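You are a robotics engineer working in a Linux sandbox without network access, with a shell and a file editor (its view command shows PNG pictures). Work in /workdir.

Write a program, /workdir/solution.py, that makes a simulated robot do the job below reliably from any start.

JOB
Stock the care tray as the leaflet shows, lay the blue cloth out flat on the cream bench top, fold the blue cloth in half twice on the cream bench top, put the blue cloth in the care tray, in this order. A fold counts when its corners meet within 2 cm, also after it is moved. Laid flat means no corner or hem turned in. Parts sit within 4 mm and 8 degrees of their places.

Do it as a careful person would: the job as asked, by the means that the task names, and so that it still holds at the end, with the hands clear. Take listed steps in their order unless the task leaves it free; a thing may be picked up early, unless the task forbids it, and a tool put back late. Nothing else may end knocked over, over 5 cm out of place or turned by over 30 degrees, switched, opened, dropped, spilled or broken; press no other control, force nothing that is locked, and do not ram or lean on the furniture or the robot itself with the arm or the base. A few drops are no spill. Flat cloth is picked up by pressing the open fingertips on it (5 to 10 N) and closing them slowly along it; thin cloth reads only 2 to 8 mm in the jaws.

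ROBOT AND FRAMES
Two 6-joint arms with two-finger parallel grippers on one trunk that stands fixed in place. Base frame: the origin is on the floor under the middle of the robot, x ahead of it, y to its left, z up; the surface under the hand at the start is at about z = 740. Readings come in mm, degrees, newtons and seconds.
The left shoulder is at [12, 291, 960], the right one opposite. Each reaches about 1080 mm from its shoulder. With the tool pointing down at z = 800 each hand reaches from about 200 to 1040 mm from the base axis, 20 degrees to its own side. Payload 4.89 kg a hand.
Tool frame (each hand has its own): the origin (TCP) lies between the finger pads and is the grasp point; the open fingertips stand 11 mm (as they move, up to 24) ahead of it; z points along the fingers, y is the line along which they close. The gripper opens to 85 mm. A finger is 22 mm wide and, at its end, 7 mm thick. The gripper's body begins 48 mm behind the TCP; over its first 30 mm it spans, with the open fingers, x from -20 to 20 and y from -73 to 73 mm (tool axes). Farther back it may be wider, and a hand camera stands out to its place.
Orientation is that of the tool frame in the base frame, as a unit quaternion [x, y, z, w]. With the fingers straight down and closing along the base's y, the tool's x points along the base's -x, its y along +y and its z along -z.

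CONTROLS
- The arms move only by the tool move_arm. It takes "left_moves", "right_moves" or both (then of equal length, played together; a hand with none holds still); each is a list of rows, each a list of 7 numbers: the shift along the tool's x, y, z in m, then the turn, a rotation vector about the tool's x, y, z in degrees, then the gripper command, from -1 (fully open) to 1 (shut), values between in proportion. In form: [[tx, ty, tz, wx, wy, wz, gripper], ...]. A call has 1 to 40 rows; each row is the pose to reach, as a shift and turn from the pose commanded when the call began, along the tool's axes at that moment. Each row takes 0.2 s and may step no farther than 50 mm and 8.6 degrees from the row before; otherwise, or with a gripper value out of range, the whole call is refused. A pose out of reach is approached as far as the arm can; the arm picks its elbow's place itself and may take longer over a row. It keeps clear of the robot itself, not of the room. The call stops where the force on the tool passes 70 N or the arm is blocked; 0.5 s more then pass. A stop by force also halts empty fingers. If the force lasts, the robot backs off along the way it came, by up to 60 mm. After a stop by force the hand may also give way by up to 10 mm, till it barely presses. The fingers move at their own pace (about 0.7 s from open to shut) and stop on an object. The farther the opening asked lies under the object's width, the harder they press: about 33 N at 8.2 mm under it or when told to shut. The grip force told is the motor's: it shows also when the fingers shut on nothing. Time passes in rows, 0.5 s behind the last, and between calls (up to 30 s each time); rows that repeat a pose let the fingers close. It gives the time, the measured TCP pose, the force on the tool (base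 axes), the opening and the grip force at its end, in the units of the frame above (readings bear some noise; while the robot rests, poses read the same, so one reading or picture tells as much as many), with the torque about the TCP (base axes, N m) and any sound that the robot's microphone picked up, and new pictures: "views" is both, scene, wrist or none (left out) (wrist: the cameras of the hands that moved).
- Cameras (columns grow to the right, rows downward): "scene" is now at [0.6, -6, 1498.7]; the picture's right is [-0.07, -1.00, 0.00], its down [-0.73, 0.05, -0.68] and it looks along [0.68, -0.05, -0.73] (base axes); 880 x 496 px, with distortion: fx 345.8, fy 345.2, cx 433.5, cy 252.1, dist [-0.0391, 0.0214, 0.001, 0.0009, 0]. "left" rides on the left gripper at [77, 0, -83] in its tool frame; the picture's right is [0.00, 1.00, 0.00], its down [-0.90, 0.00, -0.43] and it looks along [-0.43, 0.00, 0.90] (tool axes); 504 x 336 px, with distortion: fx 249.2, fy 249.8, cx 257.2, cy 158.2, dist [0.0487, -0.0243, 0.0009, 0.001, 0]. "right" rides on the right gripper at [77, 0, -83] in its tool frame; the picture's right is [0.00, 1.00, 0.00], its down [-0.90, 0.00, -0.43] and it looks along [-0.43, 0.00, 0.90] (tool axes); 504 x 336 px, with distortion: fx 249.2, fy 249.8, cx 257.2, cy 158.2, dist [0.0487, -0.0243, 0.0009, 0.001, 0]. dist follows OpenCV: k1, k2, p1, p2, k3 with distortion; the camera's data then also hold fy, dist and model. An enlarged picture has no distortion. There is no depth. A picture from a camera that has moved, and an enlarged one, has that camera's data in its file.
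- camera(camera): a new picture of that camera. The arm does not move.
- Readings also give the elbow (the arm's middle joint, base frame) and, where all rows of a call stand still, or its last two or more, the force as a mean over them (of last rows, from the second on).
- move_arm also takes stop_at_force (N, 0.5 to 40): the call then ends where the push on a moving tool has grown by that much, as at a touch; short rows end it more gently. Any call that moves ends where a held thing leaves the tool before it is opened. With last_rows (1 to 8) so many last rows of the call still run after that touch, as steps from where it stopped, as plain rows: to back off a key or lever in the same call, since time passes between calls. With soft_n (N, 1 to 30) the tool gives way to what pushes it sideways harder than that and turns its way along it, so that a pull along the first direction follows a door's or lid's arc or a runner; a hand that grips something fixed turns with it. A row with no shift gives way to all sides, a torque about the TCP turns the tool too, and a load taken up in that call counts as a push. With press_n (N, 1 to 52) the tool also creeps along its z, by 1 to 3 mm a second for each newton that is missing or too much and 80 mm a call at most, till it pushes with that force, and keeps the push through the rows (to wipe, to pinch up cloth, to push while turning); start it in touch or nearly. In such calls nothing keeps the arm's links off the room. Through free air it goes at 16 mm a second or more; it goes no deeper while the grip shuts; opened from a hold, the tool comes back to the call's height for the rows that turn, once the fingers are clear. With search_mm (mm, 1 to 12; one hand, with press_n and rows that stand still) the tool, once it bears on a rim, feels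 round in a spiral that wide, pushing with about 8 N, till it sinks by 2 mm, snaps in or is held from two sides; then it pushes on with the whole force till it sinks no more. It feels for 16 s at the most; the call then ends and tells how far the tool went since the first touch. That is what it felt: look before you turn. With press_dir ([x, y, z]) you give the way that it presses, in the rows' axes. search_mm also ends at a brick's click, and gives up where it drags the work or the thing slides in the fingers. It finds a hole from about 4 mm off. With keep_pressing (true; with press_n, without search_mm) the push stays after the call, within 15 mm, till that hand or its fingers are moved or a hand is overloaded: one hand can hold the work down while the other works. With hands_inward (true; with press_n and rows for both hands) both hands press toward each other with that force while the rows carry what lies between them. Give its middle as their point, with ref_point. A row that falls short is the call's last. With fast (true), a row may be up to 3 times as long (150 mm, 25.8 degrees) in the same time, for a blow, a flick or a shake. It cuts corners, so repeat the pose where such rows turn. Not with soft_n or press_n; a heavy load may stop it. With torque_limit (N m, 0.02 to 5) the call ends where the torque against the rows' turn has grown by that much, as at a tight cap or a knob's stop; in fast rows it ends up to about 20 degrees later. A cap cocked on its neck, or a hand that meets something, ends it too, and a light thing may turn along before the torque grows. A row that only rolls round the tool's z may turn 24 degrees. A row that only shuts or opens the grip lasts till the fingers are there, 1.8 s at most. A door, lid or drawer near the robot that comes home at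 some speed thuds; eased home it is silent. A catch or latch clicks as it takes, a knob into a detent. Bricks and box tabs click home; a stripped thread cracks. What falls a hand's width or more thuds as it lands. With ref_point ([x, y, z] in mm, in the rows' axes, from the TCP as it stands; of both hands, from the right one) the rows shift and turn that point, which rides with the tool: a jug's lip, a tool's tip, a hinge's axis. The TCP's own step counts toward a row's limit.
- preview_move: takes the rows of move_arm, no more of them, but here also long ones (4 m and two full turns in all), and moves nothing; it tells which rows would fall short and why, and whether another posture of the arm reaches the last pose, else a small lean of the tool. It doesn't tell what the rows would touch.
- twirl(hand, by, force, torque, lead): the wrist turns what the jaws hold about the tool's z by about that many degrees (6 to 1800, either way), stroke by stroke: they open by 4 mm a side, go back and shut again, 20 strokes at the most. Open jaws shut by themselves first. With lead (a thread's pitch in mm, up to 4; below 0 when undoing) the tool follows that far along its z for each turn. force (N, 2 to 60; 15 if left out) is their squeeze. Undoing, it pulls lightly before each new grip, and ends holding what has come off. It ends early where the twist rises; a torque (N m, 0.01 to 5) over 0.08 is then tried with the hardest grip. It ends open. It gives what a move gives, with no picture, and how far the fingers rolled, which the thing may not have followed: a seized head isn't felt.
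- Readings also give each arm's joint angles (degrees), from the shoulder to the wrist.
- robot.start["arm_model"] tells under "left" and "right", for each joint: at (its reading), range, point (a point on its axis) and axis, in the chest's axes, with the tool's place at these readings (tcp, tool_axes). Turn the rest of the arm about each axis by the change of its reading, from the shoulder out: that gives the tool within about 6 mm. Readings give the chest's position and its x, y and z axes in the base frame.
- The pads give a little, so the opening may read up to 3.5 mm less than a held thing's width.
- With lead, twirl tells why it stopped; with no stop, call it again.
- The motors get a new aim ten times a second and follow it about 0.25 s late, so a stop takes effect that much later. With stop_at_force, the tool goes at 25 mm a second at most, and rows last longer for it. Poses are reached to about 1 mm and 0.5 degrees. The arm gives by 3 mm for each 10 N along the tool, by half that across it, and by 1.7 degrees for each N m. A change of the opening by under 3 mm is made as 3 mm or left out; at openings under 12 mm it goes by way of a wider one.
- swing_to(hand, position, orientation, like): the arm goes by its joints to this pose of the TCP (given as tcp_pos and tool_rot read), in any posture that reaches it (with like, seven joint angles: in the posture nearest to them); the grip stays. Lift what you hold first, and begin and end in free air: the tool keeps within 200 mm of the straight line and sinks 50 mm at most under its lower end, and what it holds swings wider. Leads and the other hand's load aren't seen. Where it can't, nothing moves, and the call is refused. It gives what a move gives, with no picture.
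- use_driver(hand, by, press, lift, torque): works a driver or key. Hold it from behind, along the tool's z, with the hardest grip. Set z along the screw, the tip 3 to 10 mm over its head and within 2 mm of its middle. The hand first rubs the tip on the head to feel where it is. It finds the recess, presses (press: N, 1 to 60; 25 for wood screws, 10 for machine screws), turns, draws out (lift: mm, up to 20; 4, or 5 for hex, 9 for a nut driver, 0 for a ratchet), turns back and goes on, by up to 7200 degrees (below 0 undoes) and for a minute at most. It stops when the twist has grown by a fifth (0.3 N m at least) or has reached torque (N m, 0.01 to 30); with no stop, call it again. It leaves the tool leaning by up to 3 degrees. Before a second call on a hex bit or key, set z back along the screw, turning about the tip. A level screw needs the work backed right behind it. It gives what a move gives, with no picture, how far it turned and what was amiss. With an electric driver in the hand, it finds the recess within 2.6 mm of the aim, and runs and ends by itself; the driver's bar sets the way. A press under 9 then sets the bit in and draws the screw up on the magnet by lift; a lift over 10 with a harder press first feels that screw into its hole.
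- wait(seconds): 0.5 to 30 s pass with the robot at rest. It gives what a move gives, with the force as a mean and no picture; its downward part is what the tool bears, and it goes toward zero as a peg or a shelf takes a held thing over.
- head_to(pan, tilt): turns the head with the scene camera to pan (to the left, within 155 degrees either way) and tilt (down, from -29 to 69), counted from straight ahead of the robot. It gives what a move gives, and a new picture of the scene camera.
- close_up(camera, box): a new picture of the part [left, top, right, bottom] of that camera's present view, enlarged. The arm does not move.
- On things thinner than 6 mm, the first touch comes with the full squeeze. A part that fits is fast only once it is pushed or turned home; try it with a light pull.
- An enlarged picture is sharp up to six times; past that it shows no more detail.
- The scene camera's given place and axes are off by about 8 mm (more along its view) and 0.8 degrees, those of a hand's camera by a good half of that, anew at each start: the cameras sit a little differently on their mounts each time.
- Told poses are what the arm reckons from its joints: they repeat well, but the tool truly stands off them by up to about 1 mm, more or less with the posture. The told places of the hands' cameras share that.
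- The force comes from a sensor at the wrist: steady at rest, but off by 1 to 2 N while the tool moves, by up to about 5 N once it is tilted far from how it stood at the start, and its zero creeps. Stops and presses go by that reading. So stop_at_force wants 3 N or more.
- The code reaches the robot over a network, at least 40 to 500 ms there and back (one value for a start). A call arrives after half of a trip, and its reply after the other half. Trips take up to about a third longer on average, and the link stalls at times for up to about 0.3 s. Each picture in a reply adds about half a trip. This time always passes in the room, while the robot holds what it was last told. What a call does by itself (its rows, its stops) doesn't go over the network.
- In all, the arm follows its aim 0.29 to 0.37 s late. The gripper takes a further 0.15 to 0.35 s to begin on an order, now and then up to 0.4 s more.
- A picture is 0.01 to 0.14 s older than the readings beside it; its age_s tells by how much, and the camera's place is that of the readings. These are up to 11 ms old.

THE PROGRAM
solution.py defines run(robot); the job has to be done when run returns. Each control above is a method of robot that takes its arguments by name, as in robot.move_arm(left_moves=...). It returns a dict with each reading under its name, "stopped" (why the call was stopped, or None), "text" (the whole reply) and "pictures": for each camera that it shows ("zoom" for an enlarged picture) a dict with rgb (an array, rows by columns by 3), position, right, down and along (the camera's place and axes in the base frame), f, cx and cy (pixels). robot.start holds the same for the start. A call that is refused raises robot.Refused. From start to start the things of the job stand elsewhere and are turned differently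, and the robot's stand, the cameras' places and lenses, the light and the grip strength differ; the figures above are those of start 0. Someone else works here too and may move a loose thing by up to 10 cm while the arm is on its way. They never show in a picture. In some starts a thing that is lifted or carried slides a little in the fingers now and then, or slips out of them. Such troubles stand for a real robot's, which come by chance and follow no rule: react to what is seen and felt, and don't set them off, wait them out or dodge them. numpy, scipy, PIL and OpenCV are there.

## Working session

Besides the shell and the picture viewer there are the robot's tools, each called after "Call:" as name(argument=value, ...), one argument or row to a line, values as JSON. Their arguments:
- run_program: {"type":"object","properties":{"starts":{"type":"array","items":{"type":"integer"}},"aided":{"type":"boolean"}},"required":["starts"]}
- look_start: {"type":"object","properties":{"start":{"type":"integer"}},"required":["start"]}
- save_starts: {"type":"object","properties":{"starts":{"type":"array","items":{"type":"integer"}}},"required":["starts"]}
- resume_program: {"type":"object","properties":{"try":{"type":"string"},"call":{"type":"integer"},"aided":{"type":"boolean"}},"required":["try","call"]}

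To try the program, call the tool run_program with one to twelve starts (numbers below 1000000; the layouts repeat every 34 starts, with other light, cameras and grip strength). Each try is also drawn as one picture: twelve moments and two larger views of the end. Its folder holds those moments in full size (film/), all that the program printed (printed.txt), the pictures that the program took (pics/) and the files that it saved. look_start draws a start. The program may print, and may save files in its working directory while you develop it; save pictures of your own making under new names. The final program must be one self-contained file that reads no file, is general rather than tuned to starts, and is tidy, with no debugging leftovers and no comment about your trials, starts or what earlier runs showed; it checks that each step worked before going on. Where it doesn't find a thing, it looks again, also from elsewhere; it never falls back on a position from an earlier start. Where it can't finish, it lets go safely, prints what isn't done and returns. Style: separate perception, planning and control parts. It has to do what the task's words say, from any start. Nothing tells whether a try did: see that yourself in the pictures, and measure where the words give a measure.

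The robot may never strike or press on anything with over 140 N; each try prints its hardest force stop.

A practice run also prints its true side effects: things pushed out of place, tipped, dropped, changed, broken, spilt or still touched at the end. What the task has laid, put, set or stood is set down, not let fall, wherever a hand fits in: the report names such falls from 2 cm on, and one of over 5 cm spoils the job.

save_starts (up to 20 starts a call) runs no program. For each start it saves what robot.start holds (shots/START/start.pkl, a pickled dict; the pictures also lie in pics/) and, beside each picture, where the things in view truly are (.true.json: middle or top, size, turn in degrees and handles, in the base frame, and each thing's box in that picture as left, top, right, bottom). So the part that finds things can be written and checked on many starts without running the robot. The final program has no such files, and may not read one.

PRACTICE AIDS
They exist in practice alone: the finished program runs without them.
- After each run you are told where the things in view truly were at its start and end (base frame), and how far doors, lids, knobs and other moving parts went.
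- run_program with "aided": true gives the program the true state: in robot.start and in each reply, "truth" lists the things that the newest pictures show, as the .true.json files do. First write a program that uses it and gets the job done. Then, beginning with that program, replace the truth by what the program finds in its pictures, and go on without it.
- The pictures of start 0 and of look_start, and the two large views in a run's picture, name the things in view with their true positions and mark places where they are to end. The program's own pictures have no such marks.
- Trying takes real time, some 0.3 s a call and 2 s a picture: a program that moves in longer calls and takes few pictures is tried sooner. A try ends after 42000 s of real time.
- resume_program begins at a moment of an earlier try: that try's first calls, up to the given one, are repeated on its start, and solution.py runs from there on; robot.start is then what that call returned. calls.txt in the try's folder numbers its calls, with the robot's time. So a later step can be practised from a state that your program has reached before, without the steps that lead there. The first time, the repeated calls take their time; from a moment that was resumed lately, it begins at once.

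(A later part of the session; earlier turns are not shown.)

```bash
cd /workdir && cat src/p_stock.py
```

```text
# ======================================================================================
# The steps of the job
# ======================================================================================

class Survey:
    """Finds the things and keeps the world up to date."""

    def __init__(self, control):
        self.control, self.world, self.references = control, control.world, {}

    def reference(self, view):
        if view.camera not in self.references:
            self.references[view.camera] = bench_colour(view)
        return bench_colour_in(view, self.references[view.camera])

    def first_look(self):
        control, world = self.control, self.world
        control.rest()
        world.bench = find_bench(control.turn_head((720, 0, BENCH_Z)))
        view = control.turn_head(world.bench.point(250, -100))
        world.leaflet = find_leaflet(view, world.bench, self.reference(view))
        self.find_tray()
        self.calibrate()
        view = control.look("scene")
        world.bench = find_bench(view)
        world.leaflet = find_leaflet(view, world.bench, self.reference(view))

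    def find_tray(self):
        """From the head, and from other angles of the head if it is not seen at once."""
        control, world = self.control, self.world
        for aside in (None, -300, 300):
            view = control.look("scene") if aside is None else control.turn_head(world.bench.point(250, aside))
            rough = spot_tray(view, world.bench, self.reference(view))
            if rough is None:
                continue
            close = control.enlarge(view, rough.centre, 200)
            if not world.empty_holes():
                yaw = rough.yaw if abs(wrap(rough.yaw - world.tray.yaw)) < 90 else rough.yaw + 180
                world.tray = Tray(rough.centre, yaw)
                return
            score, tray = max((match_holes(close, Tray(rough.centre, rough.yaw + turn), world.empty_holes(), 25, 7)
                               for turn in (0, 180)), key=lambda match: match[0])
            if score > 0.3:
                world.tray = fit_tray([close], [tray], world.empty_holes(), control.mounts)[0]
                return
        raise Trouble("the care tray was not found")

    def calibrate(self):
        """Finds how the cameras sit on their mounts from several views of the tray."""
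        control, world = self.control, self.world
        tray, views, guesses = world.tray, [], []
        corners = [tray.point(u, v, 35) for u in (-155, 155) for v in (-112, 112)]
        for hand in HANDS:
            arm = control.arms[hand]
            target = tray.point(45, 0, 35)
            facing = bearing(target - arm.base)
            for turn, distance, sight in ((-85, 290, (-18, 0)), (-40, 400, (-15, 20)), (0, 250, (-18, 0)),
                                          (0, 430, (-30, 0)), (40, 400, (-15, -20)), (85, 290, (-18, 0))):
                pose = arm.viewpoint(target, distance, facing + turn, sight)
                if pose is None or pose.p[2] < BENCH_Z + 150 or control.travel(hand, pose, FULL_OPENING):
                    continue
                whole = control.look(hand)
                view = control.enlarge(whole, corners, 12)
                score, guess = match_holes(view, tray, LEAFLET_ORDER, 40, 4)
                if score > 0.3:
                    views.append(view)
                    guesses.append(guess)
                if distance > 420 or hand not in self.references:
                    self.references[hand] = bench_colour(whole)
            control.rest([hand])
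        cameras = [hand for hand in HANDS if sum(view.camera == hand for view in views) >= 2]
        if not cameras:
            raise Trouble("the hand cameras did not see the care tray")
        world.tray, control.mounts, _ = fit_tray(views, guesses, LEAFLET_ORDER, control.mounts, cameras)
        close = control.look_closely("scene", corners, 20)
        guess = match_holes(close, tray, LEAFLET_ORDER, 25, 4)[1]
        control.mounts = fit_tray([close], [guess], LEAFLET_ORDER, control.mounts, ["scene"], world.tray)[1]

    def spot_items(self, view, kinds, plan):
        """Notes those of the kinds that the view shows upright on the bench."""
        for kind in kinds:
            score, item = spot_item(view, self.reference(view), kind, self.world.resting_places(plan, kind))
            if score > 0.5:
                self.world.items[kind] = item

    def find_items(self):
        """Looks over the bench round the tray from the head."""
        control, world = self.control, self.world
        whole = control.look("scene")
        cloth = spot_cloth(whole, self.reference(whole), world.bench)
        world.heap = None if cloth is None else cloth[::15] + UP * 5
        middle = world.bench.local(world.tray.centre)[1]
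        corners = [world.bench.point(u, middle + v, z) for u in (0, 560) for v in (-560, 260) for z in (0, 110)]
        view = control.enlarge(whole, corners)
        self.spot_items(view, world.empty_holes(), Plan(np.min(corners, 0), np.max(corners, 0), BENCH_Z, 3.5))

    def overlook(self, target, distance=380, sights=(-25, -5)):
        """Brings a hand's camera over the target. Returns that hand, or None."""
        control = self.control
        for hand in sorted(HANDS, key=lambda hand: apart(control.arms[hand].base, target)):
            arm = control.arms[hand]
            for sight in sights:
                pose = arm.viewpoint(target, distance, bearing(target - arm.base), (sight, 0))
                if pose:
                    control.rest([OTHER[hand]])
                    if not control.travel(hand, pose, FULL_OPENING):
                        return hand
        return None

    def search(self, kind, last_seen):
        """Looks for an item, upright or lying: first where it was last, then all over the bench."""
        control, world = self.control, self.world
        across = world.bench.local(world.tray.centre)[1]
        targets = [world.bench.point(u, across + v) for v in (-270, 0, -500, 230) for u in (350, 140)]
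        for target in ([] if last_seen is None else [at(last_seen, BENCH_Z)]) + targets:
            hand = world.bench.inset(target) > -100 and self.overlook(target)
            if not hand:
                continue
            whole, found = control.look(hand), []
            places = world.resting_places(Plan.around(target, 210, BENCH_Z, 3.5), kind, True)
            for axes in ((UP,), [heading(yaw) for yaw in range(0, 360, 15)]):
                score, guess = spot_item(whole, self.reference(whole), kind, places, axes)
                note("search", kind.name, score, guess and (guess.foot, guess.axis))
                if score > 0.25:
                    found.append(self.measure(hand, guess, 12, whole)[1:])
            item, share = max(found, key=lambda each: each[1], default=(None, 0))
            if share > 0.72:
                world.items[kind] = item
                return item
        return None

    def measure(self, hand, known, search, whole=None):
        """Measures an item within search of its known place. Returns the view, the item or None, and the share seen."""
        control, kind = self.control, known.kind
        view = control.enlarge(whole or control.look(hand), [known.foot, known.foot + known.axis * kind.height],
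                               search + kind.radius)
        places = self.world.resting_places(Plan.around(middle_of(known), search, BENCH_Z, 1.5), kind, True)
        axes = [UP] if upright(known) else [heading(bearing(known.axis) + turn) for turn in range(-12, 13, 4)]
        item, share = locate_item(view, self.reference(view), kind, places, axes, known)
        t = truth(kind.name)
        note("measure", kind.name, share, item and (item.foot, item.axis), t and item and middle_of(item) - t["centre"])
        if item and upright(item):
            item = Item(kind, at(item.foot, BENCH_Z + self.world.tray.support(item.foot)), UP)
        return view, item if share > 0.52 else None, share

    def check_tray(self, hand):
        """Measures the tray again from a hand near it, also if it has been moved. False if it is not seen."""
        control, world = self.control, self.world
        whole, empty = control.look(hand), world.empty_holes()
        for guess in (world.tray, None):
            guess = guess or match_holes(whole, world.tray, empty, 120, 20)[1]
            view = control.enlarge(whole, [guess.point(u, v, 30) for u in (40, 155) for v in (-112, 112)], 10)
            tray, _, share = fit_tray([view], [guess], empty, control.mounts)
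            t = truth("care tray")
            note("tray", share, tray.point(105, 0) - world.tray.point(105, 0), tray.yaw, t and (tray.centre - t["centre"], t["yaw"]))
            if share > 0.15:
                world.tray = tray
                return True
        return False

    def watch_tray(self, view):
        """Finds the stocked tray anew if the view shows that it has been moved. True if it had to."""
        control, world = self.control, self.world
        if tray_unmoved(view, self.reference(view), world.tray):
            return False
        control.rest()
        self.find_tray()
        hand = self.overlook(world.tray.centre, 420, (-8, -25))
        if hand:
            above = control.look(hand)
            world.tray = match_border(above, self.reference(above), world.tray)
        t = truth("care tray"); note("TRAY ANEW", world.tray.centre, world.tray.yaw, t and (t["centre"], t["yaw"]))
        return True

    def glance_at_tray(self):
        """Follows the stocked tray from the head alone, while the hands are busy."""
        control, world = self.control, self.world
        known, view = world.tray, control.turn_head(world.tray.centre)
        if not tray_unmoved(view, self.reference(view), known):
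            self.find_tray()
            view = control.look_closely("scene", world.tray.centre, 220)
            found = match_border(view, self.reference(view), world.tray)
            world.tray = found if apart(found.centre, known.centre) + 2 * abs(wrap(found.yaw - known.yaw)) > 18 else known
            t = truth("care tray"); note("TRAY GLANCE", found.centre, found.yaw, known.centre, known.yaw, t and (t["centre"], t["yaw"]))


class Handling:
    """Takes, carries and puts down the items."""

    def __init__(self, control, survey):
        self.control, self.survey, self.world = control, survey, control.world
        self.skin, self.last_seen = None, {}

    def take(self, hand, item, pose_for):
        """Grips an item, measured once more from over it; pose_for gives the hand's pose for the item."""
        control, kind = self.control, item.kind
        pose = pose_for(item)
        rise = max(kind.height * item.axis[2] + item.foot[2] - pose.p[2], 0) + 45
        if control.travel(hand, Pose(pose.p + UP * rise, pose.R), open_for(kind)):
            return False
        del self.world.items[kind]
        self.last_seen[kind] = item.foot
        _, seen, _ = self.survey.measure(hand, item, 20)
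        if not seen or apart(seen.foot, item.foot) > 12:
            return False
        pose = pose_for(seen)
        control.move({hand: [Pose(pose.p + UP * (rise - 15), pose.R)]})
        if not control.move({hand: [pose]}, 15, stop_at_force=8):
            control.move({hand: [pose]})
            if self.close_on(hand, seen):
                self.skin = item_skin(self.look_at_load(hand), control.carried(hand))
                return True
        self.let_go(hand, kind)
        return False

    def close_on(self, hand, item):
        control = self.control
        control.grip([hand], 2 * item.kind.radius - 9)
        note("grip", control.opening(hand), control.state[hand + "_grip_force"])
        pose = control.pose(hand)
        control.loads[hand] = Item(item.kind, pose.R.T @ (item.foot - pose.p) * (1, 0, 1), pose.R.T @ item.axis)
        return self.gripping(hand)

    def gripping(self, hand):
        control = self.control
        return (abs(control.opening(hand) - 2 * control.loads[hand].kind.radius + 1) < 3.5
                and control.state[hand + "_grip_force"] > 8)

    def look_at_load(self, hand):
        item = self.control.carried(hand)
        ends = [item.foot - item.axis * 35, item.foot + item.axis * item.kind.height]
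        return self.control.look_closely(hand, ends, item.kind.radius + 8)

    def check_load(self, hand):
        """Looks how far the held item has slid in the fingers. None if it is gone."""
        control, load = self.control, self.control.loads[hand]
        self.last_seen[load.kind] = control.carried(hand).foot
        if not self.gripping(hand):
            note("LOST", control.opening(hand))
            return None
        slide = item_slide(self.look_at_load(hand), control.carried(hand), self.skin)
        t, known = truth(load.kind.name), control.carried(hand)
        if abs(slide) > 2: note(" held", slide, "true", t and (control.pose(hand).R.T @ (t["centre"] - middle_of(known)), t["tilt"], t["yaw"]))
        if abs(slide) > 2:
            control.loads[hand] = Item(load.kind, load.foot - slide * load.axis, load.axis)
        return slide

    def carry(self, hand, goal):
        """Lifts the held item and takes it to the pose that goal gives. False if it is no longer held well."""
        control = self.control
        stopped = control.lift([hand], max(20.0, BENCH_Z + Tray.RIM + 14 - control.carried(hand).foot[2]), 15)
        slide = self.check_load(hand)
        if stopped or slide is None or slide > 12:
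            return False
        stopped = control.travel(hand, goal(), pace=28)
        slide = self.check_load(hand)
        if stopped and slide is not None:
            stopped = control.travel(hand, goal(), pace=28)
        return slide is not None and not stopped

    def holding_over(self, hand, foot, axes):
        """The hand's pose that has the held item's foot at that place."""
        return Pose(foot - axes @ self.control.loads[hand].foot, axes)

    def put_down(self, hand):
        """Lowers what the hand holds till it rests, and lets go."""
        control = self.control
        item, now = control.carried(hand), control.pose(hand)
        self.last_seen[item.kind] = item.foot
        if self.gripping(hand):
            drop = item.foot[2] - BENCH_Z - (0 if upright(item) else item.kind.radius)
            control.move({hand: [Pose(now.p - UP * (drop + 4), now.R)]}, 6, stop_at_force=4)
        self.let_go(hand, item.kind)

    def let_go(self, hand, kind):
        self.control.grip([hand], open_for(kind))
        self.control.loads[hand] = None
        self.control.lift([hand], kind.height - kind.hold + 50)

    def take_upright(self, item, grasp):
        return self.take(grasp.hand, item, lambda seen: grasp_pose(seen.kind, seen.foot, grasp.yaw, grasp.pitch))

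    def relay(self, item):
        """Moves an item that no hand can take to its hole from where it stands."""
        plan = plan_relay(self.control.arms, self.world, item)
        note("relay", plan)
        if plan:
            grasp, place = plan
            self.control.rest([OTHER[grasp.hand]])
            if self.take_upright(item, grasp):
                axes = tool_axes(grasp.seat_yaw, grasp.pitch)
                self.carry(grasp.hand, lambda: self.holding_over(grasp.hand, place + UP * 30, axes))
                self.put_down(grasp.hand)

    def right(self, item):
        """Stands a lying item up, or at least lays it where it can be stood up."""
        plan = plan_righting(self.control.arms, self.world, item)
        note("righting", plan and (plan[0], plan[1].p, plan[1].R[:, 2], plan[2].p, plan[2].R[:, 2]))
        if plan is None:
            del self.world.items[item.kind]
            return
        hand, take, put = plan
        pitch = math.degrees(math.asin(-take.R[2, 0]))
        self.control.rest([OTHER[hand]])
        if self.take(hand, item, lambda seen: lying_grasp(
                seen, yaw_of(take.R) + wrap(bearing(seen.axis) - bearing(item.axis)), pitch)):
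            self.carry(hand, lambda: Pose(put.p + UP * 40, put.R))
            self.put_down(hand)


class Stocking(Handling):
    """Puts the items into their holes in the leaflet's order."""

    def run(self):
        self.survey.find_items()
        for kind in self.world.empty_holes():
            if kind not in self.world.items:
                self.survey.search(kind, None)
        for kind in self.world.empty_holes():
            if not any(self.attempt(kind) for _ in range(9)):
                raise Trouble(f"the {kind.name} is not in its hole")

    def attempt(self, kind):
        control, world = self.control, self.world
        item = world.items.get(kind) or self.survey.search(kind, self.last_seen.get(kind))
        if not item:
            raise Trouble(f"the {kind.name} was not found")
        if not upright(item):
            self.right(item)
            return False
        seat = world.tray.hole(kind, Tray.FLOOR)
        plans = plan_grasps(control.arms, world, item, seat)
        if not plans:
            self.relay(item)
            return False
        hand = plans[0].hand
        control.rest([OTHER[hand]])
        label = self.inspect(hand, kind)
        if kind not in world.items:
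            return False
        turn = None if label is None else wrap(world.tray.yaw - 90 - label)
        plans = plan_grasps({hand: control.arms[hand]}, world, world.items[kind], seat, turn)
        if not plans or not self.take_upright(world.items[kind], plans[0]) or not self.seat(kind, plans[0]):
            return False
        if turn is not None:
            self.turn_label(kind, wrap(turn - (plans[0].seat_yaw - plans[0].yaw)))
        if not self.is_seated(hand, kind):
            world.stocked.remove(kind)
            self.last_seen[kind] = seat
        return kind in world.stocked

    def inspect(self, hand, kind):
        """Looks at an item and its neighbours from near by. Returns the bearing of its label, if it has one."""
        control, world = self.control, self.world
        arm, sightings, label = control.arms[hand], [], None
        self.last_seen[kind] = foot = world.items[kind].foot
        for turn, sight in ((0, (-28, 0)), (0, (-5, 36)), (0, (-5, -36)), (70, (-5, 36)), (-70, (-5, -36))):
            pose = arm.viewpoint(foot + UP * 35, 290, bearing(foot - arm.base) + turn, sight)
            if pose is None or control.travel(hand, pose, FULL_OPENING):
                continue
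            whole = control.look(hand)
            self.survey.spot_items(whole, world.empty_holes(), Plan.around(foot, 160, BENCH_Z, 2.5))
            view, item, share = self.survey.measure(hand, world.items[kind], 20, whole)
            if item:
                sightings = [each for each in sightings if apart(each[1].foot, item.foot) < 15] + [(share, item, view)]
                item = world.items[kind] = max(sightings, key=lambda each: each[0])[1]
                foot = item.foot
                if kind.label:
                    label = label_bearing(sum(label_votes(view, self.survey.reference(view), item)
                                              for _, _, view in sightings))
            if (item and (label is not None or not kind.label)) or (not sightings and sight[1]):
                break
        if not sightings:
            del world.items[kind]
        note("label", label, truth(kind.name) and (truth(kind.name)["yaw"] - 90) % 360)
        return label

    def seat(self, kind, grasp):
        control, world, hand = self.control, self.world, grasp.hand
        axes = tool_axes(grasp.seat_yaw, grasp.pitch)

        def over(height):
            return self.holding_over(hand, world.tray.hole(kind, height), axes)

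        if self.carry(hand, lambda: over(Tray.RIM + 14)):
            for attempt in range(3):
                self.survey.check_tray(hand)
                if apart(control.pose(hand).p, over(0).p) > 10 and control.travel(hand, over(Tray.RIM + 14), pace=28):
                    break
                for _ in range(2):
                    control.move({hand: [over(Tray.BLOCK_TOP + 4)]}, 15)
                control.move({hand: [over(Tray.FLOOR - 3)]}, 4, stop_at_force=5)
                note("down", control.pose(hand).p - over(Tray.FLOOR).p, control.force(hand))
                if attempt and control.pose(hand).p[2] > over(Tray.FLOOR + 8).p[2]:
                    control.play({hand: [control.pose(hand)] * 3}, press_n=8, search_mm=5,
                                 press_dir=(axes.T @ -UP).tolist())
                    note("spiral", control.pose(hand).p - over(Tray.FLOOR).p, control.force(hand))
                if control.pose(hand).p[2] < over(Tray.FLOOR + 8).p[2]:
                    world.stocked.append(kind)
                    self.let_go(hand, kind)
                    return True
                control.lift([hand], 20)
                if self.check_load(hand) is None:
                    break
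            if self.gripping(hand):
                place = world.roomy_places(control.pose(hand).p, kind)[0]
                control.travel(hand, self.holding_over(hand, place + UP * 30, axes), pace=28)
        self.put_down(hand)
        return False

    def is_seated(self, hand, kind):
        seated = Item(kind, self.world.tray.hole(kind, Tray.FLOOR), UP)
        view = self.control.look_closely(hand, [seated.foot, seated.foot + UP * kind.height], kind.radius + 15)
        item, share = fit_item(view, seated, (1, 1, 3), 0.7, BENCH_Z + Tray.BLOCK_TOP + 3)
        good = share > 0.55 and norm(item.foot - seated.foot) < 5.5
        if not good or share < 0.75: note("seated", share, item.foot - seated.foot, item.axis)
        return good

    def turn_label(self, kind, turn):
        """Turns a seated item in its hole, stroke by stroke, till its label faces as the tray's does."""
        control, world = self.control, self.world
        seat = world.tray.hole(kind, Tray.FLOOR)
        for _ in range(4):
            stroke = abs(turn) > 4 and plan_stroke(control.arms, world, kind, turn)
            if not stroke:
                return
            hand, pitch, first, last = stroke
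            note("stroke", stroke)
            control.rest([OTHER[hand]])
            if control.travel(hand, grasp_pose(kind, seat, first, pitch, kind.height - kind.hold + 35), open_for(kind)):
                return
            if not control.move({hand: [grasp_pose(kind, seat, first, pitch)]}, 15, stop_at_force=8):
                control.grip([hand], 2 * kind.radius - 5)
                count = math.ceil(abs(last - first) / 7.5)
                poses = [grasp_pose(kind, seat, yaw, pitch, 2) for yaw in np.linspace(first, last, count + 1)]
                control.play({hand: poses + [grasp_pose(kind, seat, last, pitch)]})
                turn -= last - first
            self.let_go(hand, kind)
```

```bash
cd /workdir && cat src/i_cloth_plans.py
```

```text
PINCH_OPENING = 44.0
HALF = CLOTH_SIDE / 2
UPRIGHT = (0, 8, -8, 16, -16, 24, -24, 32, -32)

# How cloth is moved. profile: its way down, as how far before the end and how high the fingertips are;
# twists: by how much a hand's yaw may differ from the best one; pitches: those that a hand may take.
Style = namedtuple("Style", "profile opening twists pitches")
TRAIL = Style(((440, 395), (390, 350), (35, 22)), 48.0, (0, 30, -30, 60, -60, 90), UPRIGHT)
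SPREAD = Style(((345, 275), (275, 215), (30, 21)), PINCH_OPENING, (0, 20, -20, 45, -45, 70, -70), UPRIGHT)


def fingertips_at(point, axes, opening=0.0):
    """The pose whose fingertips are over the point, with their lowest edge at its height."""
    lead, lean = fingertip_lead(opening), axes[2, 0]
    middle = (lead - 4) * axes[:, 2] - 4 * np.clip(lean * 10, -1, 1) * axes[:, 0]
    lowest = 11 * abs(lean) + (opening / 2 + 7) * abs(axes[2, 1]) - lead * axes[2, 2]
    return Pose(at(point - middle, point[2] + lowest), axes)


def pinch_pose(arm, world, point, yaw, opening=PINCH_OPENING, pitches=UPRIGHT):
    """Both fingertips level at the point, with the first of the pitches that the arm allows. None if none does."""
    for pitch in pitches:
        pose = fingertips_at(point, tool_axes(yaw, pitch), opening)
        if (min(arm.slack(pose), arm.slack(Pose(pose.p + UP * 50, pose.R))) > 8
                and world.clearance(arm.spheres(pose, opening)) > 4):
            return pose
    return None


def air_pose(arm, point, axes, most=44):
    """The fingertips at the point, with these axes or leaning farther outward."""
    for lean in range(0, most + 1, 4):
        pose = fingertips_at(point, leaned(axes, bearing(point - arm.base), lean) if lean else axes)
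        if arm.slack(pose) > 8:
            return pose
    return None


def lean_of(pose):
    return math.degrees(math.acos(min(1.0, -pose.R[2, 2])))


def things_margin(world, points):
    return np.minimum(world.tray.footprint_distance(points), world.distance(points + UP * 15))


def clear_way(arms, world, stations):
    """Whether the hands can go through their stations in step."""
    def clear(poses):
        spheres = [arms[hand].spheres(pose, 20.0) for hand, pose in zip(stations, poses)]
        return ((len(spheres) == 1 or gap_between(*spheres) > 8) and min(map(world.clearance, spheres)) > 3
                and min(arms[hand].slack(pose) for hand, pose in zip(stations, poses)) > 1)

    def between(hand):
        return (pose for leg in zip(stations[hand], stations[hand][1:]) for pose in arms[hand].between(*leg, 5)[:-1])

    return (all(map(all, stations.values())) and all(map(clear, zip(*stations.values())))
            and all(map(clear, zip(*map(between, stations)))))


def laying(arms, world, holds, ends, toward, profile):
    """Stations that lift held cloth and lay it down, moving toward a bearing. None if there is no way.

    holds: the hands' present poses; ends: the last places of their fingertips, with their axes there."""
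    stations, back, top = {}, heading(toward + 180), profile[0][1]
    starts = {hand: at(end.p + back * profile[0][0], BENCH_Z + top) for hand, end in ends.items()}
    route = np.mean([np.linspace(holds[hand].p, starts[hand], 5) for hand in ends], 0)
    crossing = world.tray.footprint_distance(route).min() < 10
    for hand, end in ends.items():
        arm, now = arms[hand], holds[hand]
        if crossing:
            rise = [air_pose(arm, at(now.p, BENCH_Z + top + 110), now.R),
                    air_pose(arm, at(now.p + 2 * starts[hand], 3 * (BENCH_Z + top + 110)) / 3, end.R)]
        else:
            rise = [air_pose(arm, at((2 * now.p + starts[hand]) / 3, max(now.p[2], BENCH_Z + 0.75 * top)), now.R)]
        down = [air_pose(arm, end.p + back * before + UP * height, end.R) for before, height in profile]
        stations[hand] = [now] + rise + down + [fingertips_at(end.p + UP * 2, end.R)]
    return stations if clear_way(arms, world, stations) else None


def strain(arm, pose):
    return lean_of(pose) + 0.03 * abs(wrap(yaw_of(pose.R) - arm.facing(pose)))


def hand_ways(arm, world, pinch, end, style):
    """Costs, pinching poses and ends for one hand, the best first; it may face into the cloth or away from it."""
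    ways = []
    for twist, turn in itertools.product(style.twists, (0, 180)) if world.bench.inset(pinch.point) > 10 else ():
        hold = pinch_pose(arm, world, pinch.point, pinch.inward + twist + turn, style.opening, style.pitches)
        for slip in style.twists if hold else ():
            last = pinch_pose(arm, world, end.point, end.inward + twist + turn + slip, style.opening, style.pitches)
            if last:
                cost = strain(arm, hold) + strain(arm, last) + 0.6 * (abs(twist) + abs(slip)) + 0.02 * turn
                ways.append((cost, hold, Pose(end.point, last.R)))
                break
    return sorted(ways, key=lambda way: way[0])[:4]


def plan_lay(arms, world, pinches, ends, toward, style):
    """The best way to pinch the cloth and lay it down: its cost and the hands' stations, or None."""
    ways = itertools.product(*(hand_ways(arms[hand], world, pinches[hand], ends[hand], style) for hand in pinches))
    for chosen in sorted(ways, key=lambda chosen: sum(way[0] for way in chosen)):
        costs, holds, lasts = (dict(zip(pinches, each)) for each in zip(*chosen))
        stations = laying(arms, world, holds, lasts, toward, style.profile)
        if stations:
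            return sum(costs.values()), stations
    return None


def free_margin(world, points):
    """How far the points are from the bench's edges and from all things on it."""
    return np.minimum(world.bench.inset(points), things_margin(world, points))


def stretch_for(arm, points, yaw):
    """A cost that grows where the arm has to lean to pinch at the points with this yaw."""
    reach = (points - arm.base) * (1, 1, 0)
    distance = np.linalg.norm(reach, axis=-1)
    return 0.02 * distance + 0.3 * np.maximum(distance - 870, 0) / np.maximum(abs(reach @ heading(yaw)) / distance, 0.2)


def hem_ends(site, way, span=CLOTH_SIDE - 24, face=1):
    """Where the hands end when they lay the cloth on the site moving along its u (way 1) or against it (-1)."""
    return {hand: Pinch(site.point(way * (HALF - 27 + 15 * face), side * span / 2), site.yaw + bearing((-way * face, -side)))
            for hand, side in (("left", 1), ("right", -1))}


def plan_site(arms, world):
    """Where to spread the cloth: a square whose left side the left hand reaches, and its right side the right one."""
    centres = Plan.around(world.tray.centre, 560, BENCH_Z, 12.0).points.reshape(-1, 3)
    centres = centres[free_margin(world, centres) > HALF]
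    border = np.array([(u, v, 0) for u in (-1, -0.5, 0, 0.5, 1) for v in (-1, -0.5, 0, 0.5, 1) if max(abs(u), abs(v)) == 1])
    run_up = np.array([(u, v, 0) for u in (-1.3, 1.3) for v in (-1, 0, 1)])
    options = []
    for yaw in world.bench.yaw + np.arange(-60, 61, 7.5):
        axes = Placed((0, 0, 0), yaw).axes * HALF
        margin = np.minimum(free_margin(world, centres[:, None] + border @ axes).min(1),
                            things_margin(world, centres[:, None] + run_up @ axes).min(1) + 15)
        cost = 1.2 * np.maximum(55 - margin, 0) + 0.05 * abs(yaw) + sum(
            stretch_for(arms[hand], centres + np.array([way, side, 0]) @ axes, yaw + bearing((way, side)))
            for hand, side in (("left", 1), ("right", -1)) for way in (1, -1))
        options += [(cost[i], Placed(centres[i], yaw)) for i in np.flatnonzero(margin > 12)]
    for _, site in sorted(options, key=lambda option: option[0])[:120]:
        if all(plan_lay(arms, world, hem_ends(site, way), hem_ends(site, way), site.yaw + 90 - 90 * way,
                        SPREAD._replace(twists=(0,))) for way in (1, -1)):
            return site
    return None


def trail_lines(arms, world, site):
    """Ends and bearings for trailing the cloth so that one hand gets at its tip and the other at its sides."""
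    ends = Plan.around(site.centre, 300, BENCH_Z, 20.0).points.reshape(-1, 3)
    shape = np.array([(0, 0, 0), (-270, -90, 0), (-270, 90, 0), (-400, 0, 0), (-140, -50, 0), (-140, 50, 0)])
    options = []
    for toward in site.yaw + np.r_[-150:-29:15, 30:151:15]:
        points = ends[:, None] + shape @ Placed((0, 0, 0), toward).axes
        margin = free_margin(world, points).min(1)
        hand = "right" if wrap(toward - site.yaw) < 0 else "left"
        cost = (1.2 * np.maximum(55 - margin, 0) + stretch_for(arms[hand], ends, toward)
                + stretch_for(arms[OTHER[hand]], points[:, 1], toward + 70)
                + stretch_for(arms[OTHER[hand]], points[:, 2], toward - 70) + 0.1 * abs(abs(wrap(toward - site.yaw)) - 90)
                + 0.03 * np.linalg.norm(points[:, 4:].mean(1) - site.centre, axis=1))
        best = np.argmin(np.where(margin > 10, cost, 1e6))
        if margin[best] > 10:
            options.append((cost[best], ends[best], toward))
    return [option[1:] for option in sorted(options, key=lambda option: option[0])]


def bite(world, tip, depth=17.0):
    point = at(tip.point, BENCH_Z) + heading(tip.inward) * depth
    return Pinch(point + UP * world.tray.support(point), tip.inward)


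def plan_trail(arms, world, lines, pinch):
    """Stations for one hand that pinches the cloth and trails it out, or None."""
    for end, toward in lines[:6]:
        plans = [plan_lay(arms, world, {hand: pinch}, {hand: Pinch(end, toward + 180)}, toward, TRAIL) for hand in HANDS]
        if any(plans):
            return min(filter(None, plans), key=lambda plan: plan[0])[1]
    return None


def plan_trail_on(arms, world, lines, hand, now):
    """Stations for a hand that holds the cloth already, or None."""
    for (end, toward), twist in itertools.product(lines, (0, 45, -45, 90, -90, 180)):
        last = pinch_pose(arms[hand], world, end, yaw_of(now.R) + twist)
        stations = last and laying(arms, world, {hand: now}, {hand: Pose(end, last.R)}, toward, TRAIL.profile)
        if stations:
            return stations
    return None


def plan_spread(arms, world, site, outline, tips, face):
    """Stations for both hands that take the cloth by two tips and lay it on the site, or None.

    face: 1 to keep the same face up, -1 to turn the cloth over."""
    plans = []
    for left, right in (tips, tips[::-1]):
        across = left.point - right.point
        way = face if cross(across, outline.centre - right.point)[2] > 0 else -face
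        pinches = {"left": bite(world, left), "right": bite(world, right)}
        ends = hem_ends(site, way, min(apart(pinches["left"].point, pinches["right"].point) - 6, CLOTH_SIDE), face)
        turn = abs(wrap(bearing(across) - site.yaw - 90))
        plan = turn < 125 and plan_lay(arms, world, pinches, ends, site.yaw + 90 - 90 * way, SPREAD)
        if plan:
            plans.append((plan[0] + 0.1 * turn, plan[1]))
    return min(plans, key=lambda plan: plan[0])[1] if plans else None


# A place where the cloth was let go, and the belief that it is a corner.
Mark = namedtuple("Mark", "point belief")


def corner_beliefs(outline, marks):
    """For each tip, how likely it is a corner of the cloth, and whether the cloth was last held there."""
    beliefs = [max(np.interp(tip.angle, (70, 100, 112, 125, 148), (0.85, 0.7, 0.4, 0.15, 0.03)), tip.squareness)
               for tip in outline.tips]
    stale = [False] * len(beliefs)
    for mark in marks:
        distances = [apart(tip.point, mark.point) for tip in outline.tips]
        held, farthest = np.argmin(distances), np.argmax(distances)
        if distances[held] < 50:
            beliefs[held], stale[held] = max(mark.belief, outline.tips[held].squareness), True
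        if len(marks) == 1:
            beliefs[farthest] = max(beliefs[farthest], 0.9)
            beliefs[held] = 0.95 if distances[farthest] > 340 else min(beliefs[held], 0.3)
    return beliefs, stale


def choose_tips(outline, marks, missed, restart, rng):
    """What to take the cloth by next, the best first: two tips or one, each with the belief that it is a corner.

    missed: places where a pinch got nothing; restart: whether to let it hang from one tip in any case."""
    tips, (beliefs, stale) = list(outline.tips), corner_beliefs(outline, marks)
    heaped = outline.area < 0.3 * CLOTH_SIDE ** 2
    choices = [(0.1 * belief + 0.0002 * apart(tip.point, outline.centre) - 0.05 * stale[i], (i,))
               for i, (tip, belief) in enumerate(zip(tips, beliefs))]
    for i, j in () if heaped or restart else itertools.combinations(range(len(tips)), 2):
        span = apart(tips[i].point, tips[j].point)
        bulge = min(outline.bulge(tips[i], tips[j]), outline.bulge(tips[j], tips[i]))
        low, high = sorted((beliefs[i], beliefs[j]))
        hem = np.interp(span, (200, 270, 300, 320), (0.3, 1, 1, 0)) * np.interp(bulge, (12, 40), (1, 0.5))
        hem *= 0.7 + 0.3 * min(tips[i].squareness, tips[j].squareness)
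        rough = np.interp(span, (170, 250, 340, 370), (0, 1, 1, 0)) * np.interp(bulge, (15, 60), (1, 0.8))
        choices.append((high * (low * hem + 0.25 * (1 - low) * rough) * (0.3 if stale[i] and stale[j] else 1), (i, j)))
    if len(marks) == 1 and any(stale):
        head = stale.index(True)
        tail = max(tips, key=lambda tip: apart(tip.point, tips[head].point))
        # Hems near the tail of a trailed cloth lie beyond its side corners, which a pinch would crease.
        for tip in (outline.edge(tail.index + way * 80) for way in (1, -1)) if beliefs[head] > 0.9 else ():
            choices.append((np.interp(apart(tip.point, tips[head].point), (280, 330), (0.26, 0.36)), (head, len(tips))))
            tips, beliefs = tips + [tip], beliefs + [0.02]
    ranked = sorted(choices, key=lambda choice: -choice[0] * rng.uniform(0.93, 1.07) * 0.3 ** sum(
        apart(tips[i].point, place) < 30 for i in choice[1] for place in missed))
    others = [outline.edge(index) for index in rng.permutation(len(outline.points))[:12]]
    others += [others[0]._replace(point=outline.centre)]
    return [[(tips[i], beliefs[i]) for i in chosen] for merit, chosen in ranked if merit > 0] + [[(tip, 0.02)] for tip in others]


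def square_on(first, last):
    """The two other corners of the flat cloth that lies to the left of the hem from first to last."""
    hem = Placed((first + last) / 2, bearing(last - first))
    return hem.point(HALF, CLOTH_SIDE), hem.point(-HALF, CLOTH_SIDE)


def sliding_ways(arm, world, points):
    """Costs and poses for shut fingertips that slide through the points."""
    ways, far = [], max(points, key=lambda point: apart(point, arm.base))
    for turn in (0, 30, -30, 60, -60):
        pose = pinch_pose(arm, world, far, bearing(far - arm.base) + turn, 0.0)
        if pose:
            ways.append((strain(arm, pose) + 0.05 * apart(far, arm.base), [fingertips_at(point, pose.R) for point in points]))
    return sorted(ways, key=lambda way: way[0])[:2]


def plan_smoothing(arms, world, outline, side, pull):
    """Stations for two fingertips that draw the corners of one side out to a square and on by pull,
    and then skim out to their tips. Or None."""
    ears = [max(outline.bluntness(corner) - 2, 0) for corner in outline.corners()]
    corners = [corner + ear * unit(outline.whole_corner(corner) - corner) for corner, ear in zip(outline.corners(), ears)]
    goals = square_on(corners[(side + 2) % 4], corners[(side + 3) % 4])
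    outward = bearing(goals[1] - goals[0]) - 90
    lines = []
    for i, goal, way in zip((side, (side + 1) % 4), goals, (-1, 1)):
        tip = goal + heading(outward) * pull + heading(outward + 90 * way)
        if free_margin(world, tip) < 6:
            return None
        inward, depth = -heading(outward + 45 * way), max(25, 2 * ears[i] + 22)
        lines.append((corners[i] + inward * depth, tip + inward * depth, tip + inward * 6))
    options = []
    for order in (lines, lines[::-1]):
        for left, right in itertools.product(*(sliding_ways(arms[hand], world, line) for hand, line in zip(HANDS, order))):
            options.append((left[0] + right[0], {"left": left[1], "right": right[1]}))
    return next((stations for _, stations in sorted(options, key=lambda option: option[0])
                 if clear_way(arms, world, stations)), None)


def unsmoothed(corners, done):
    """For each corner, whether it belongs to none of the sides that face the bearings done."""
    return [all(abs(wrap(bearing(corner - corners.mean(0)) - each)) > 90 for each in done) for corner in corners]


def smoothing_order(corners, first, done):
    """The sides in the order in which to draw them. first: a place near the best one; done: bearings drawn so far."""
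    def cost(side):
        a, b, c, d = rolled = np.roll(corners, -side, 0)
        slack = CLOTH_SIDE - min(apart(a, d), apart(b, c), 2 * apart(a, b) - CLOTH_SIDE)
        repeats = sum(abs(wrap(bearing(b - a) - 90 - each)) < 40 for each in done)
        return (25 * repeats - slack - 8 * sum(unsmoothed(rolled, done)[:2])
                - 25 * (first is not None and apart((a + b) / 2, first) < 80))

    return sorted(range(4), key=cost)
```

```bash
cd /workdir && cat src/j_fold_plans.py
```

```text
# The cloth is folded from the bench's front edge, where a hem that overhangs can be clasped by its two faces.
OVERHANG, EDGE_GAP, CLASP_INSET, PARTING = 16.0, 1.2, 14.0, 16.0
CLOSING = np.linspace(65.0, 0.0, 14)
# The way down into the tray: how far before the end and how high the fingertips are, and the share of their last tilt.
# It is longer than the folded cloth, so that all layers are drawn taut.
DESCENT = ((136, 134, 0), (114, 112, 0.2), (76, 84, 0.7), (41, 50, 1), (16, 12, 1), (0, 9, 1))

# How a hand clasps a hem: by how much its fingers point aside, on which side its camera is,
# and by how much its fingers point down.
Clasp = namedtuple("Clasp", "skew camera tilt")
# A frame that the fingertips pass, with its u toward the cloth; and how much of its first tilt and of its last one
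# the hand has there, counted from upright.
Pass = namedtuple("Pass", "frame first last")
# The poses of the open hand on its way under the hem, of the hand while it shuts, of the hand with the cloth, and of
# the hand that has let go; or all these by hand.
Clasping = namedtuple("Clasping", "cost coming closing going leaving")


def clasp_pose(frame, clasp, opening=0.0):
    """The fingertips on the frame's v, with their lowest edge at its height."""
    along, side = heading(frame.yaw + clasp.skew), clasp.camera * heading(frame.yaw + clasp.skew + 90)
    turn, aside = rotation(frame.axes[1] * clasp.tilt), math.sin(math.radians(clasp.skew))
    tip = frame.point(0, 10 * aside, (opening / 2 + 7) * abs(turn[2, 2]))
    return Pose(tip - turn @ (fingertip_lead(opening) * along + 11 * abs(aside) * frame.axes[0]),
                turn @ np.column_stack([side, cross(along, side), along]))


def under_hem(frame, clasp, opening, shift=(0, 0, 0)):
    """The open hand with its lower finger where it is in the clasp, or shifted from there in the frame's axes."""
    shut, upward = clasp_pose(frame, clasp), rotation(frame.axes[1] * clasp.tilt) @ UP
    return Pose(shut.p + shut.R[:, 2] * (fingertip_lead(0) - fingertip_lead(opening)) + upward * opening / 2 + shift @ frame.axes,
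                shut.R)


def scooping(frame, clasp):
    """The open hand comes down before the hem, reaches under it, and raises it along its arc on the lower finger."""
    shifts = ((-28, 0, 20), (-24, 0, -20), (0, 0, -31), (0, 0, -20), (-7, 0, -7), (-7, 0, 1), (0, 0, 0))
    return ([clasp_pose(Placed(frame.point(70, 0, 150), frame.yaw), clasp._replace(tilt=85))]
            + [under_hem(frame, clasp, CLOSING[0], shift) for shift in shifts])


def clasp_ways(arm, world, passes, last_tilts, leaving):
    """The ways for one hand to clasp the hem at the first pass and take it through the others."""
    ways = []
    for skew, camera in itertools.product(range(-50, 51, 10), (1, -1)):
        for tilt in (26, 33, 40, 46, 52):
            clasp = Clasp(skew, camera, tilt)
            coming, shut = scooping(passes[0].frame, clasp), clasp_pose(passes[0].frame, clasp)
            if (all(arm.slack(pose) > 3 for pose in coming + [shut]) and min(map(arm.own_gap, coming[2:4] + [shut])) > 4
                    and not any(norm(shut.p - pose.p) < 60 and norm(shut.R - pose.R) < 0.1 for pose in world.shunned)):
                break
        else:
            continue
        for rank, last in enumerate(last_tilts):
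            going = [clasp_pose(each.frame, clasp._replace(tilt=90 + each.first * (tilt - 90) + each.last * (last - 90)))
                     for each in passes]
            gone = [clasp_pose(frame, clasp._replace(tilt=last), PARTING) for frame in leaving]
            if (all(arm.slack(pose) > 8 for pose in gone + going[1:])
                    and all(world.clearance(arm.spheres(pose, PARTING)) > 4 for pose in gone + going[:0:-1])):
                closing = [under_hem(passes[0].frame, clasp, opening) for opening in CLOSING]
                ways.append(Clasping(0.03 * (tilt - 26) ** 2 + 0.04 * skew ** 2 + 5 * rank, coming, closing, going, gone))
                break
    return ways


def plan_clasping(arms, world, passes, last_tilts, way):
    """The best way for both hands to clasp a hem and take it through their passes, or None.

    way: 1 if the opened fingers are to brush the hem down along the last pass's u, -1 if against it."""
    ways = []
    for hand in HANDS:
        end = passes[hand][-1].frame
        leaving = [Placed(end.point(way * u, 0, height), end.yaw) for u, height in ((PARTING / 2, 0), (14, 6), (27, 9), (27, 60))]
        ways.append(clasp_ways(arms[hand], world, passes[hand], last_tilts, leaving))
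    for pair in sorted(itertools.product(*ways), key=lambda pair: pair[0].cost + pair[1].cost):
        costs, coming, closing, going, gone = (dict(zip(HANDS, each)) for each in zip(*pair))
        spheres = [arms[hand].spheres(coming[hand][-1], CLOSING[0]) for hand in HANDS]
        if (gap_between(*spheres) > 12 and min(map(world.clearance, spheres)) > 3
                and clear_way(arms, world, {hand: coming[hand] + going[hand] + gone[hand] for hand in HANDS})):
            return Clasping(sum(costs.values()), coming, closing, going, gone)
    return None


def clasp_places(bench, corners):
    """By hand: the frame of its clasp, and the near and the far corner of its side.

    corners: anticlockwise from the near left one."""
    return {hand: (Placed(bench.point(-EDGE_GAP, bench.local(near)[1] - side * CLASP_INSET, -2), bench.yaw), near, far)
            for hand, side, near, far in (("left", 1, corners[0], corners[3]), ("right", -1, corners[1], corners[2]))}


def plan_fold(arms, world, corners):
    """The best way to lay the near corners on the far ones, or None."""
    passes, yaw = {}, bearing(corners[3] - corners[2]) - 90
    for hand, (start, near, far) in clasp_places(world.bench, corners).items():
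        depth, inset, _ = -start.local(near)
        way, turn = Placed(far, yaw).point(-depth - 6, inset, 9) - start.centre, wrap(yaw - start.yaw)
        passes[hand] = [Pass(Placed(start.centre + share * way + UP * height * norm(way), start.yaw + share * turn), first, last)
                        for share, height, first, last in ((0, 0, 1, 0), (0, 0.025, 1, 0), (0.12, 0.18, 0.6, 0), (0.3, 0.35, 0.2, 0), (0.5, 0.42, 0, 0.5),
                                                           (0.75, 0.26, 0, 1), (0.94, 0.06, 0, 1), (1, 0, 0, 1))]
    return plan_clasping(arms, world, passes, (105, 90, 78), 1)


def plan_stowing(arms, world, corners):
    """The best way to lift the folded cloth by its near side and lay it into the compartment, or None."""
    places, tray = clasp_places(world.bench, corners), world.tray
    start = Placed(np.mean([frame.centre for frame, _, _ in places.values()], 0), world.bench.yaw)
    turns = sorted((wrap(tray.yaw + quarter - start.yaw) for quarter in (0, 90, 180, 270)), key=abs)[:3]
    for turn, aside in itertools.product(turns, (0, 9, -9, 18, -18)):
        end = Placed(Placed(tray.compartment(), start.yaw + turn).point(-46, aside), start.yaw + turn)
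        first, last = start.point(95, 0, 2), end.point(136, 0, -Tray.FLOOR)
        crossed = world.distance(np.linspace(first, last, 12) + UP * 120).min() < 70
        over = [(Placed(first + share * (last - first) + UP * (275 if crossed else 200), start.yaw + share * turn), 0, 0)
                for share in np.linspace(0, 1, 2 + int(abs(turn) // 15))]
        frames = ([(Placed(start.point(u, 0, height), start.yaw), share, 0) for u, height, share in ((0, 0, 1), (0, 7, 1), (25, 50, 0.6), (75, 115, 0.1))]
                  + over + [(Placed(end.point(u, 0, height), end.yaw), 0, share)
                            for u, height, share in DESCENT])
        passes = {hand: [Pass(Placed(frame.point(*start.local(places[hand][0].centre)), frame.yaw), *tilts) for frame, *tilts in frames]
                  for hand in HANDS}
        plan = plan_clasping(arms, world, passes, (78, 90, 100), -1)
        if plan:
            return plan._replace(cost=plan.cost + abs(aside) + 0.3 * abs(turn))
    return None


def moved_with(poses, before, after):
    """The poses, as they lie to a thing that has been moved."""
    turn = after.axes.T @ before.axes
    return [Pose(after.point(*before.local(pose.p)), turn @ pose.R) for pose in poses]


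def lane_corners(bench, across, width, length):
    return np.array([bench.point(u - OVERHANG, across + side * width / 2) for u, side in ((0, 1), (0, -1), (length, -1), (length, 1))])


def plan_lanes(arms, world, near, width, length, planner):
    """Places along the front edge where a cloth of this size can overhang for the planner's move, the best first."""
    bench, lanes = world.bench, []
    present, tray = bench.local(near)[1], bench.local(world.tray.centre)[1]
    for across in tray + np.sign(present - tray) * np.arange(0, 700, 12):
        corners = lane_corners(bench, across, width, length)
        margin = things_margin(world, np.linspace(corners, np.roll(corners, 1, 0), 8)).min()
        if len(lanes) == 4 or margin > 150 or bench.inset(corners[2:]).min() < 5:
            break
        plan = margin > 14 and planner(arms, world, corners)
        if plan:
            lanes.append((plan.cost + 0.6 * max(40 - margin, 0), across))
    return [across for _, across in sorted(lanes)]


def pin_ways(arm, world, points, turns):
    """Costs and poses for shut fingertips that go through the points while they turn with the cloth."""
    ways, far = [], int(np.argmax([apart(point, arm.base) for point in points]))
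    for aside, pitch in itertools.product((0, 45, -45, 90, -90), (0, 10, 20, 30)):
        yaw = bearing(points[far] - arm.base) + aside - turns[far]
        poses = [air_pose(arm, point, tool_axes(yaw + turn, pitch), 12) for point, turn in zip(points, turns)]
        if all(poses):
            ways.append((max(strain(arm, pose) for pose in poses) + abs(lean_of(poses[-1]) - lean_of(poses[0])), poses))
    return ways


def plan_pinning(arms, world, tracks, turns):
    """The cost and the stations for two fingertips that follow one of the pairs of tracks, each given with its cost."""
    options = []
    for cost, pair in tracks:
        for order in (pair, pair[::-1]):
            ways = [pin_ways(arms[hand], world, points, turns) for hand, points in zip(HANDS, order)]
            options += [(cost + left[0] + right[0], {"left": left[1], "right": right[1]}) for left, right in itertools.product(*ways)]
    return next((option for option in sorted(options, key=lambda option: option[0]) if clear_way(arms, world, option[1])), None)


def pin_places(corners):
    axes = Placed(corners[0], bearing(corners[0] - corners[1]) - 90).axes
    return corners + ((39, -20, 0), (39, 20, 0), (-21, 21, 0), (-21, -21, 0)) @ axes


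def plan_shift(arms, world, corners, across):
    """A pinning that slides and turns the cloth till its first side lies along the front edge, or None."""
    hem = Placed((corners[0] + corners[1]) / 2, bearing(corners[0] - corners[1]) - 90)
    first, turn = Placed(corners.mean(0), hem.yaw), wrap(world.bench.yaw - hem.yaw)
    way = Placed(world.bench.point(12, across), world.bench.yaw).point(*hem.local(first.centre)) - first.centre
    shares, shape = np.linspace(0, 1, 2 + int(abs(turn) // 10)), first.local(corners)
    away = unit(at(first.centre - world.tray.centre))
    for detour in (0, 25, 50, 80):
        frames = [Placed(first.centre + share * way + away * detour * math.sin(math.pi * share), first.yaw + share * turn)
                  for share in shares]
        for frame in frames[1:-1]:
            frame.centre += world.bench.axes[0] * max(0, 6 - world.bench.local(frame.centre + shape @ frame.axes)[:, 0].min())
        if all(things_margin(world, frame.centre + shape @ frame.axes).min() > 12 for frame in frames[1:-1]):
            break
    tracks = [[frame.point(*pin) for frame in frames] for pin in first.local(pin_places(corners))]
    pushed = max(way @ first.axes[0], 0)
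    return plan_pinning(arms, world, ((2 * abs(turn) + 2 * pushed, tracks[:2]), (20 + 10 * (turn < 0), tracks[1::2]),
                                      (20 + 10 * (turn > 0), tracks[::2])), shares * turn)


def plan_pull(arms, world, corners):
    """A pinning that pulls the first side straight out over the front edge, or None."""
    pulls = world.bench.local(corners[:2])[:, 0] + OVERHANG + 2.5
    tracks = [[pin, pin - pull * world.bench.axes[0]] for pin, pull in zip(pin_places(corners), pulls)]
    return plan_pinning(arms, world, [(0, tracks)], (0, 0))
```

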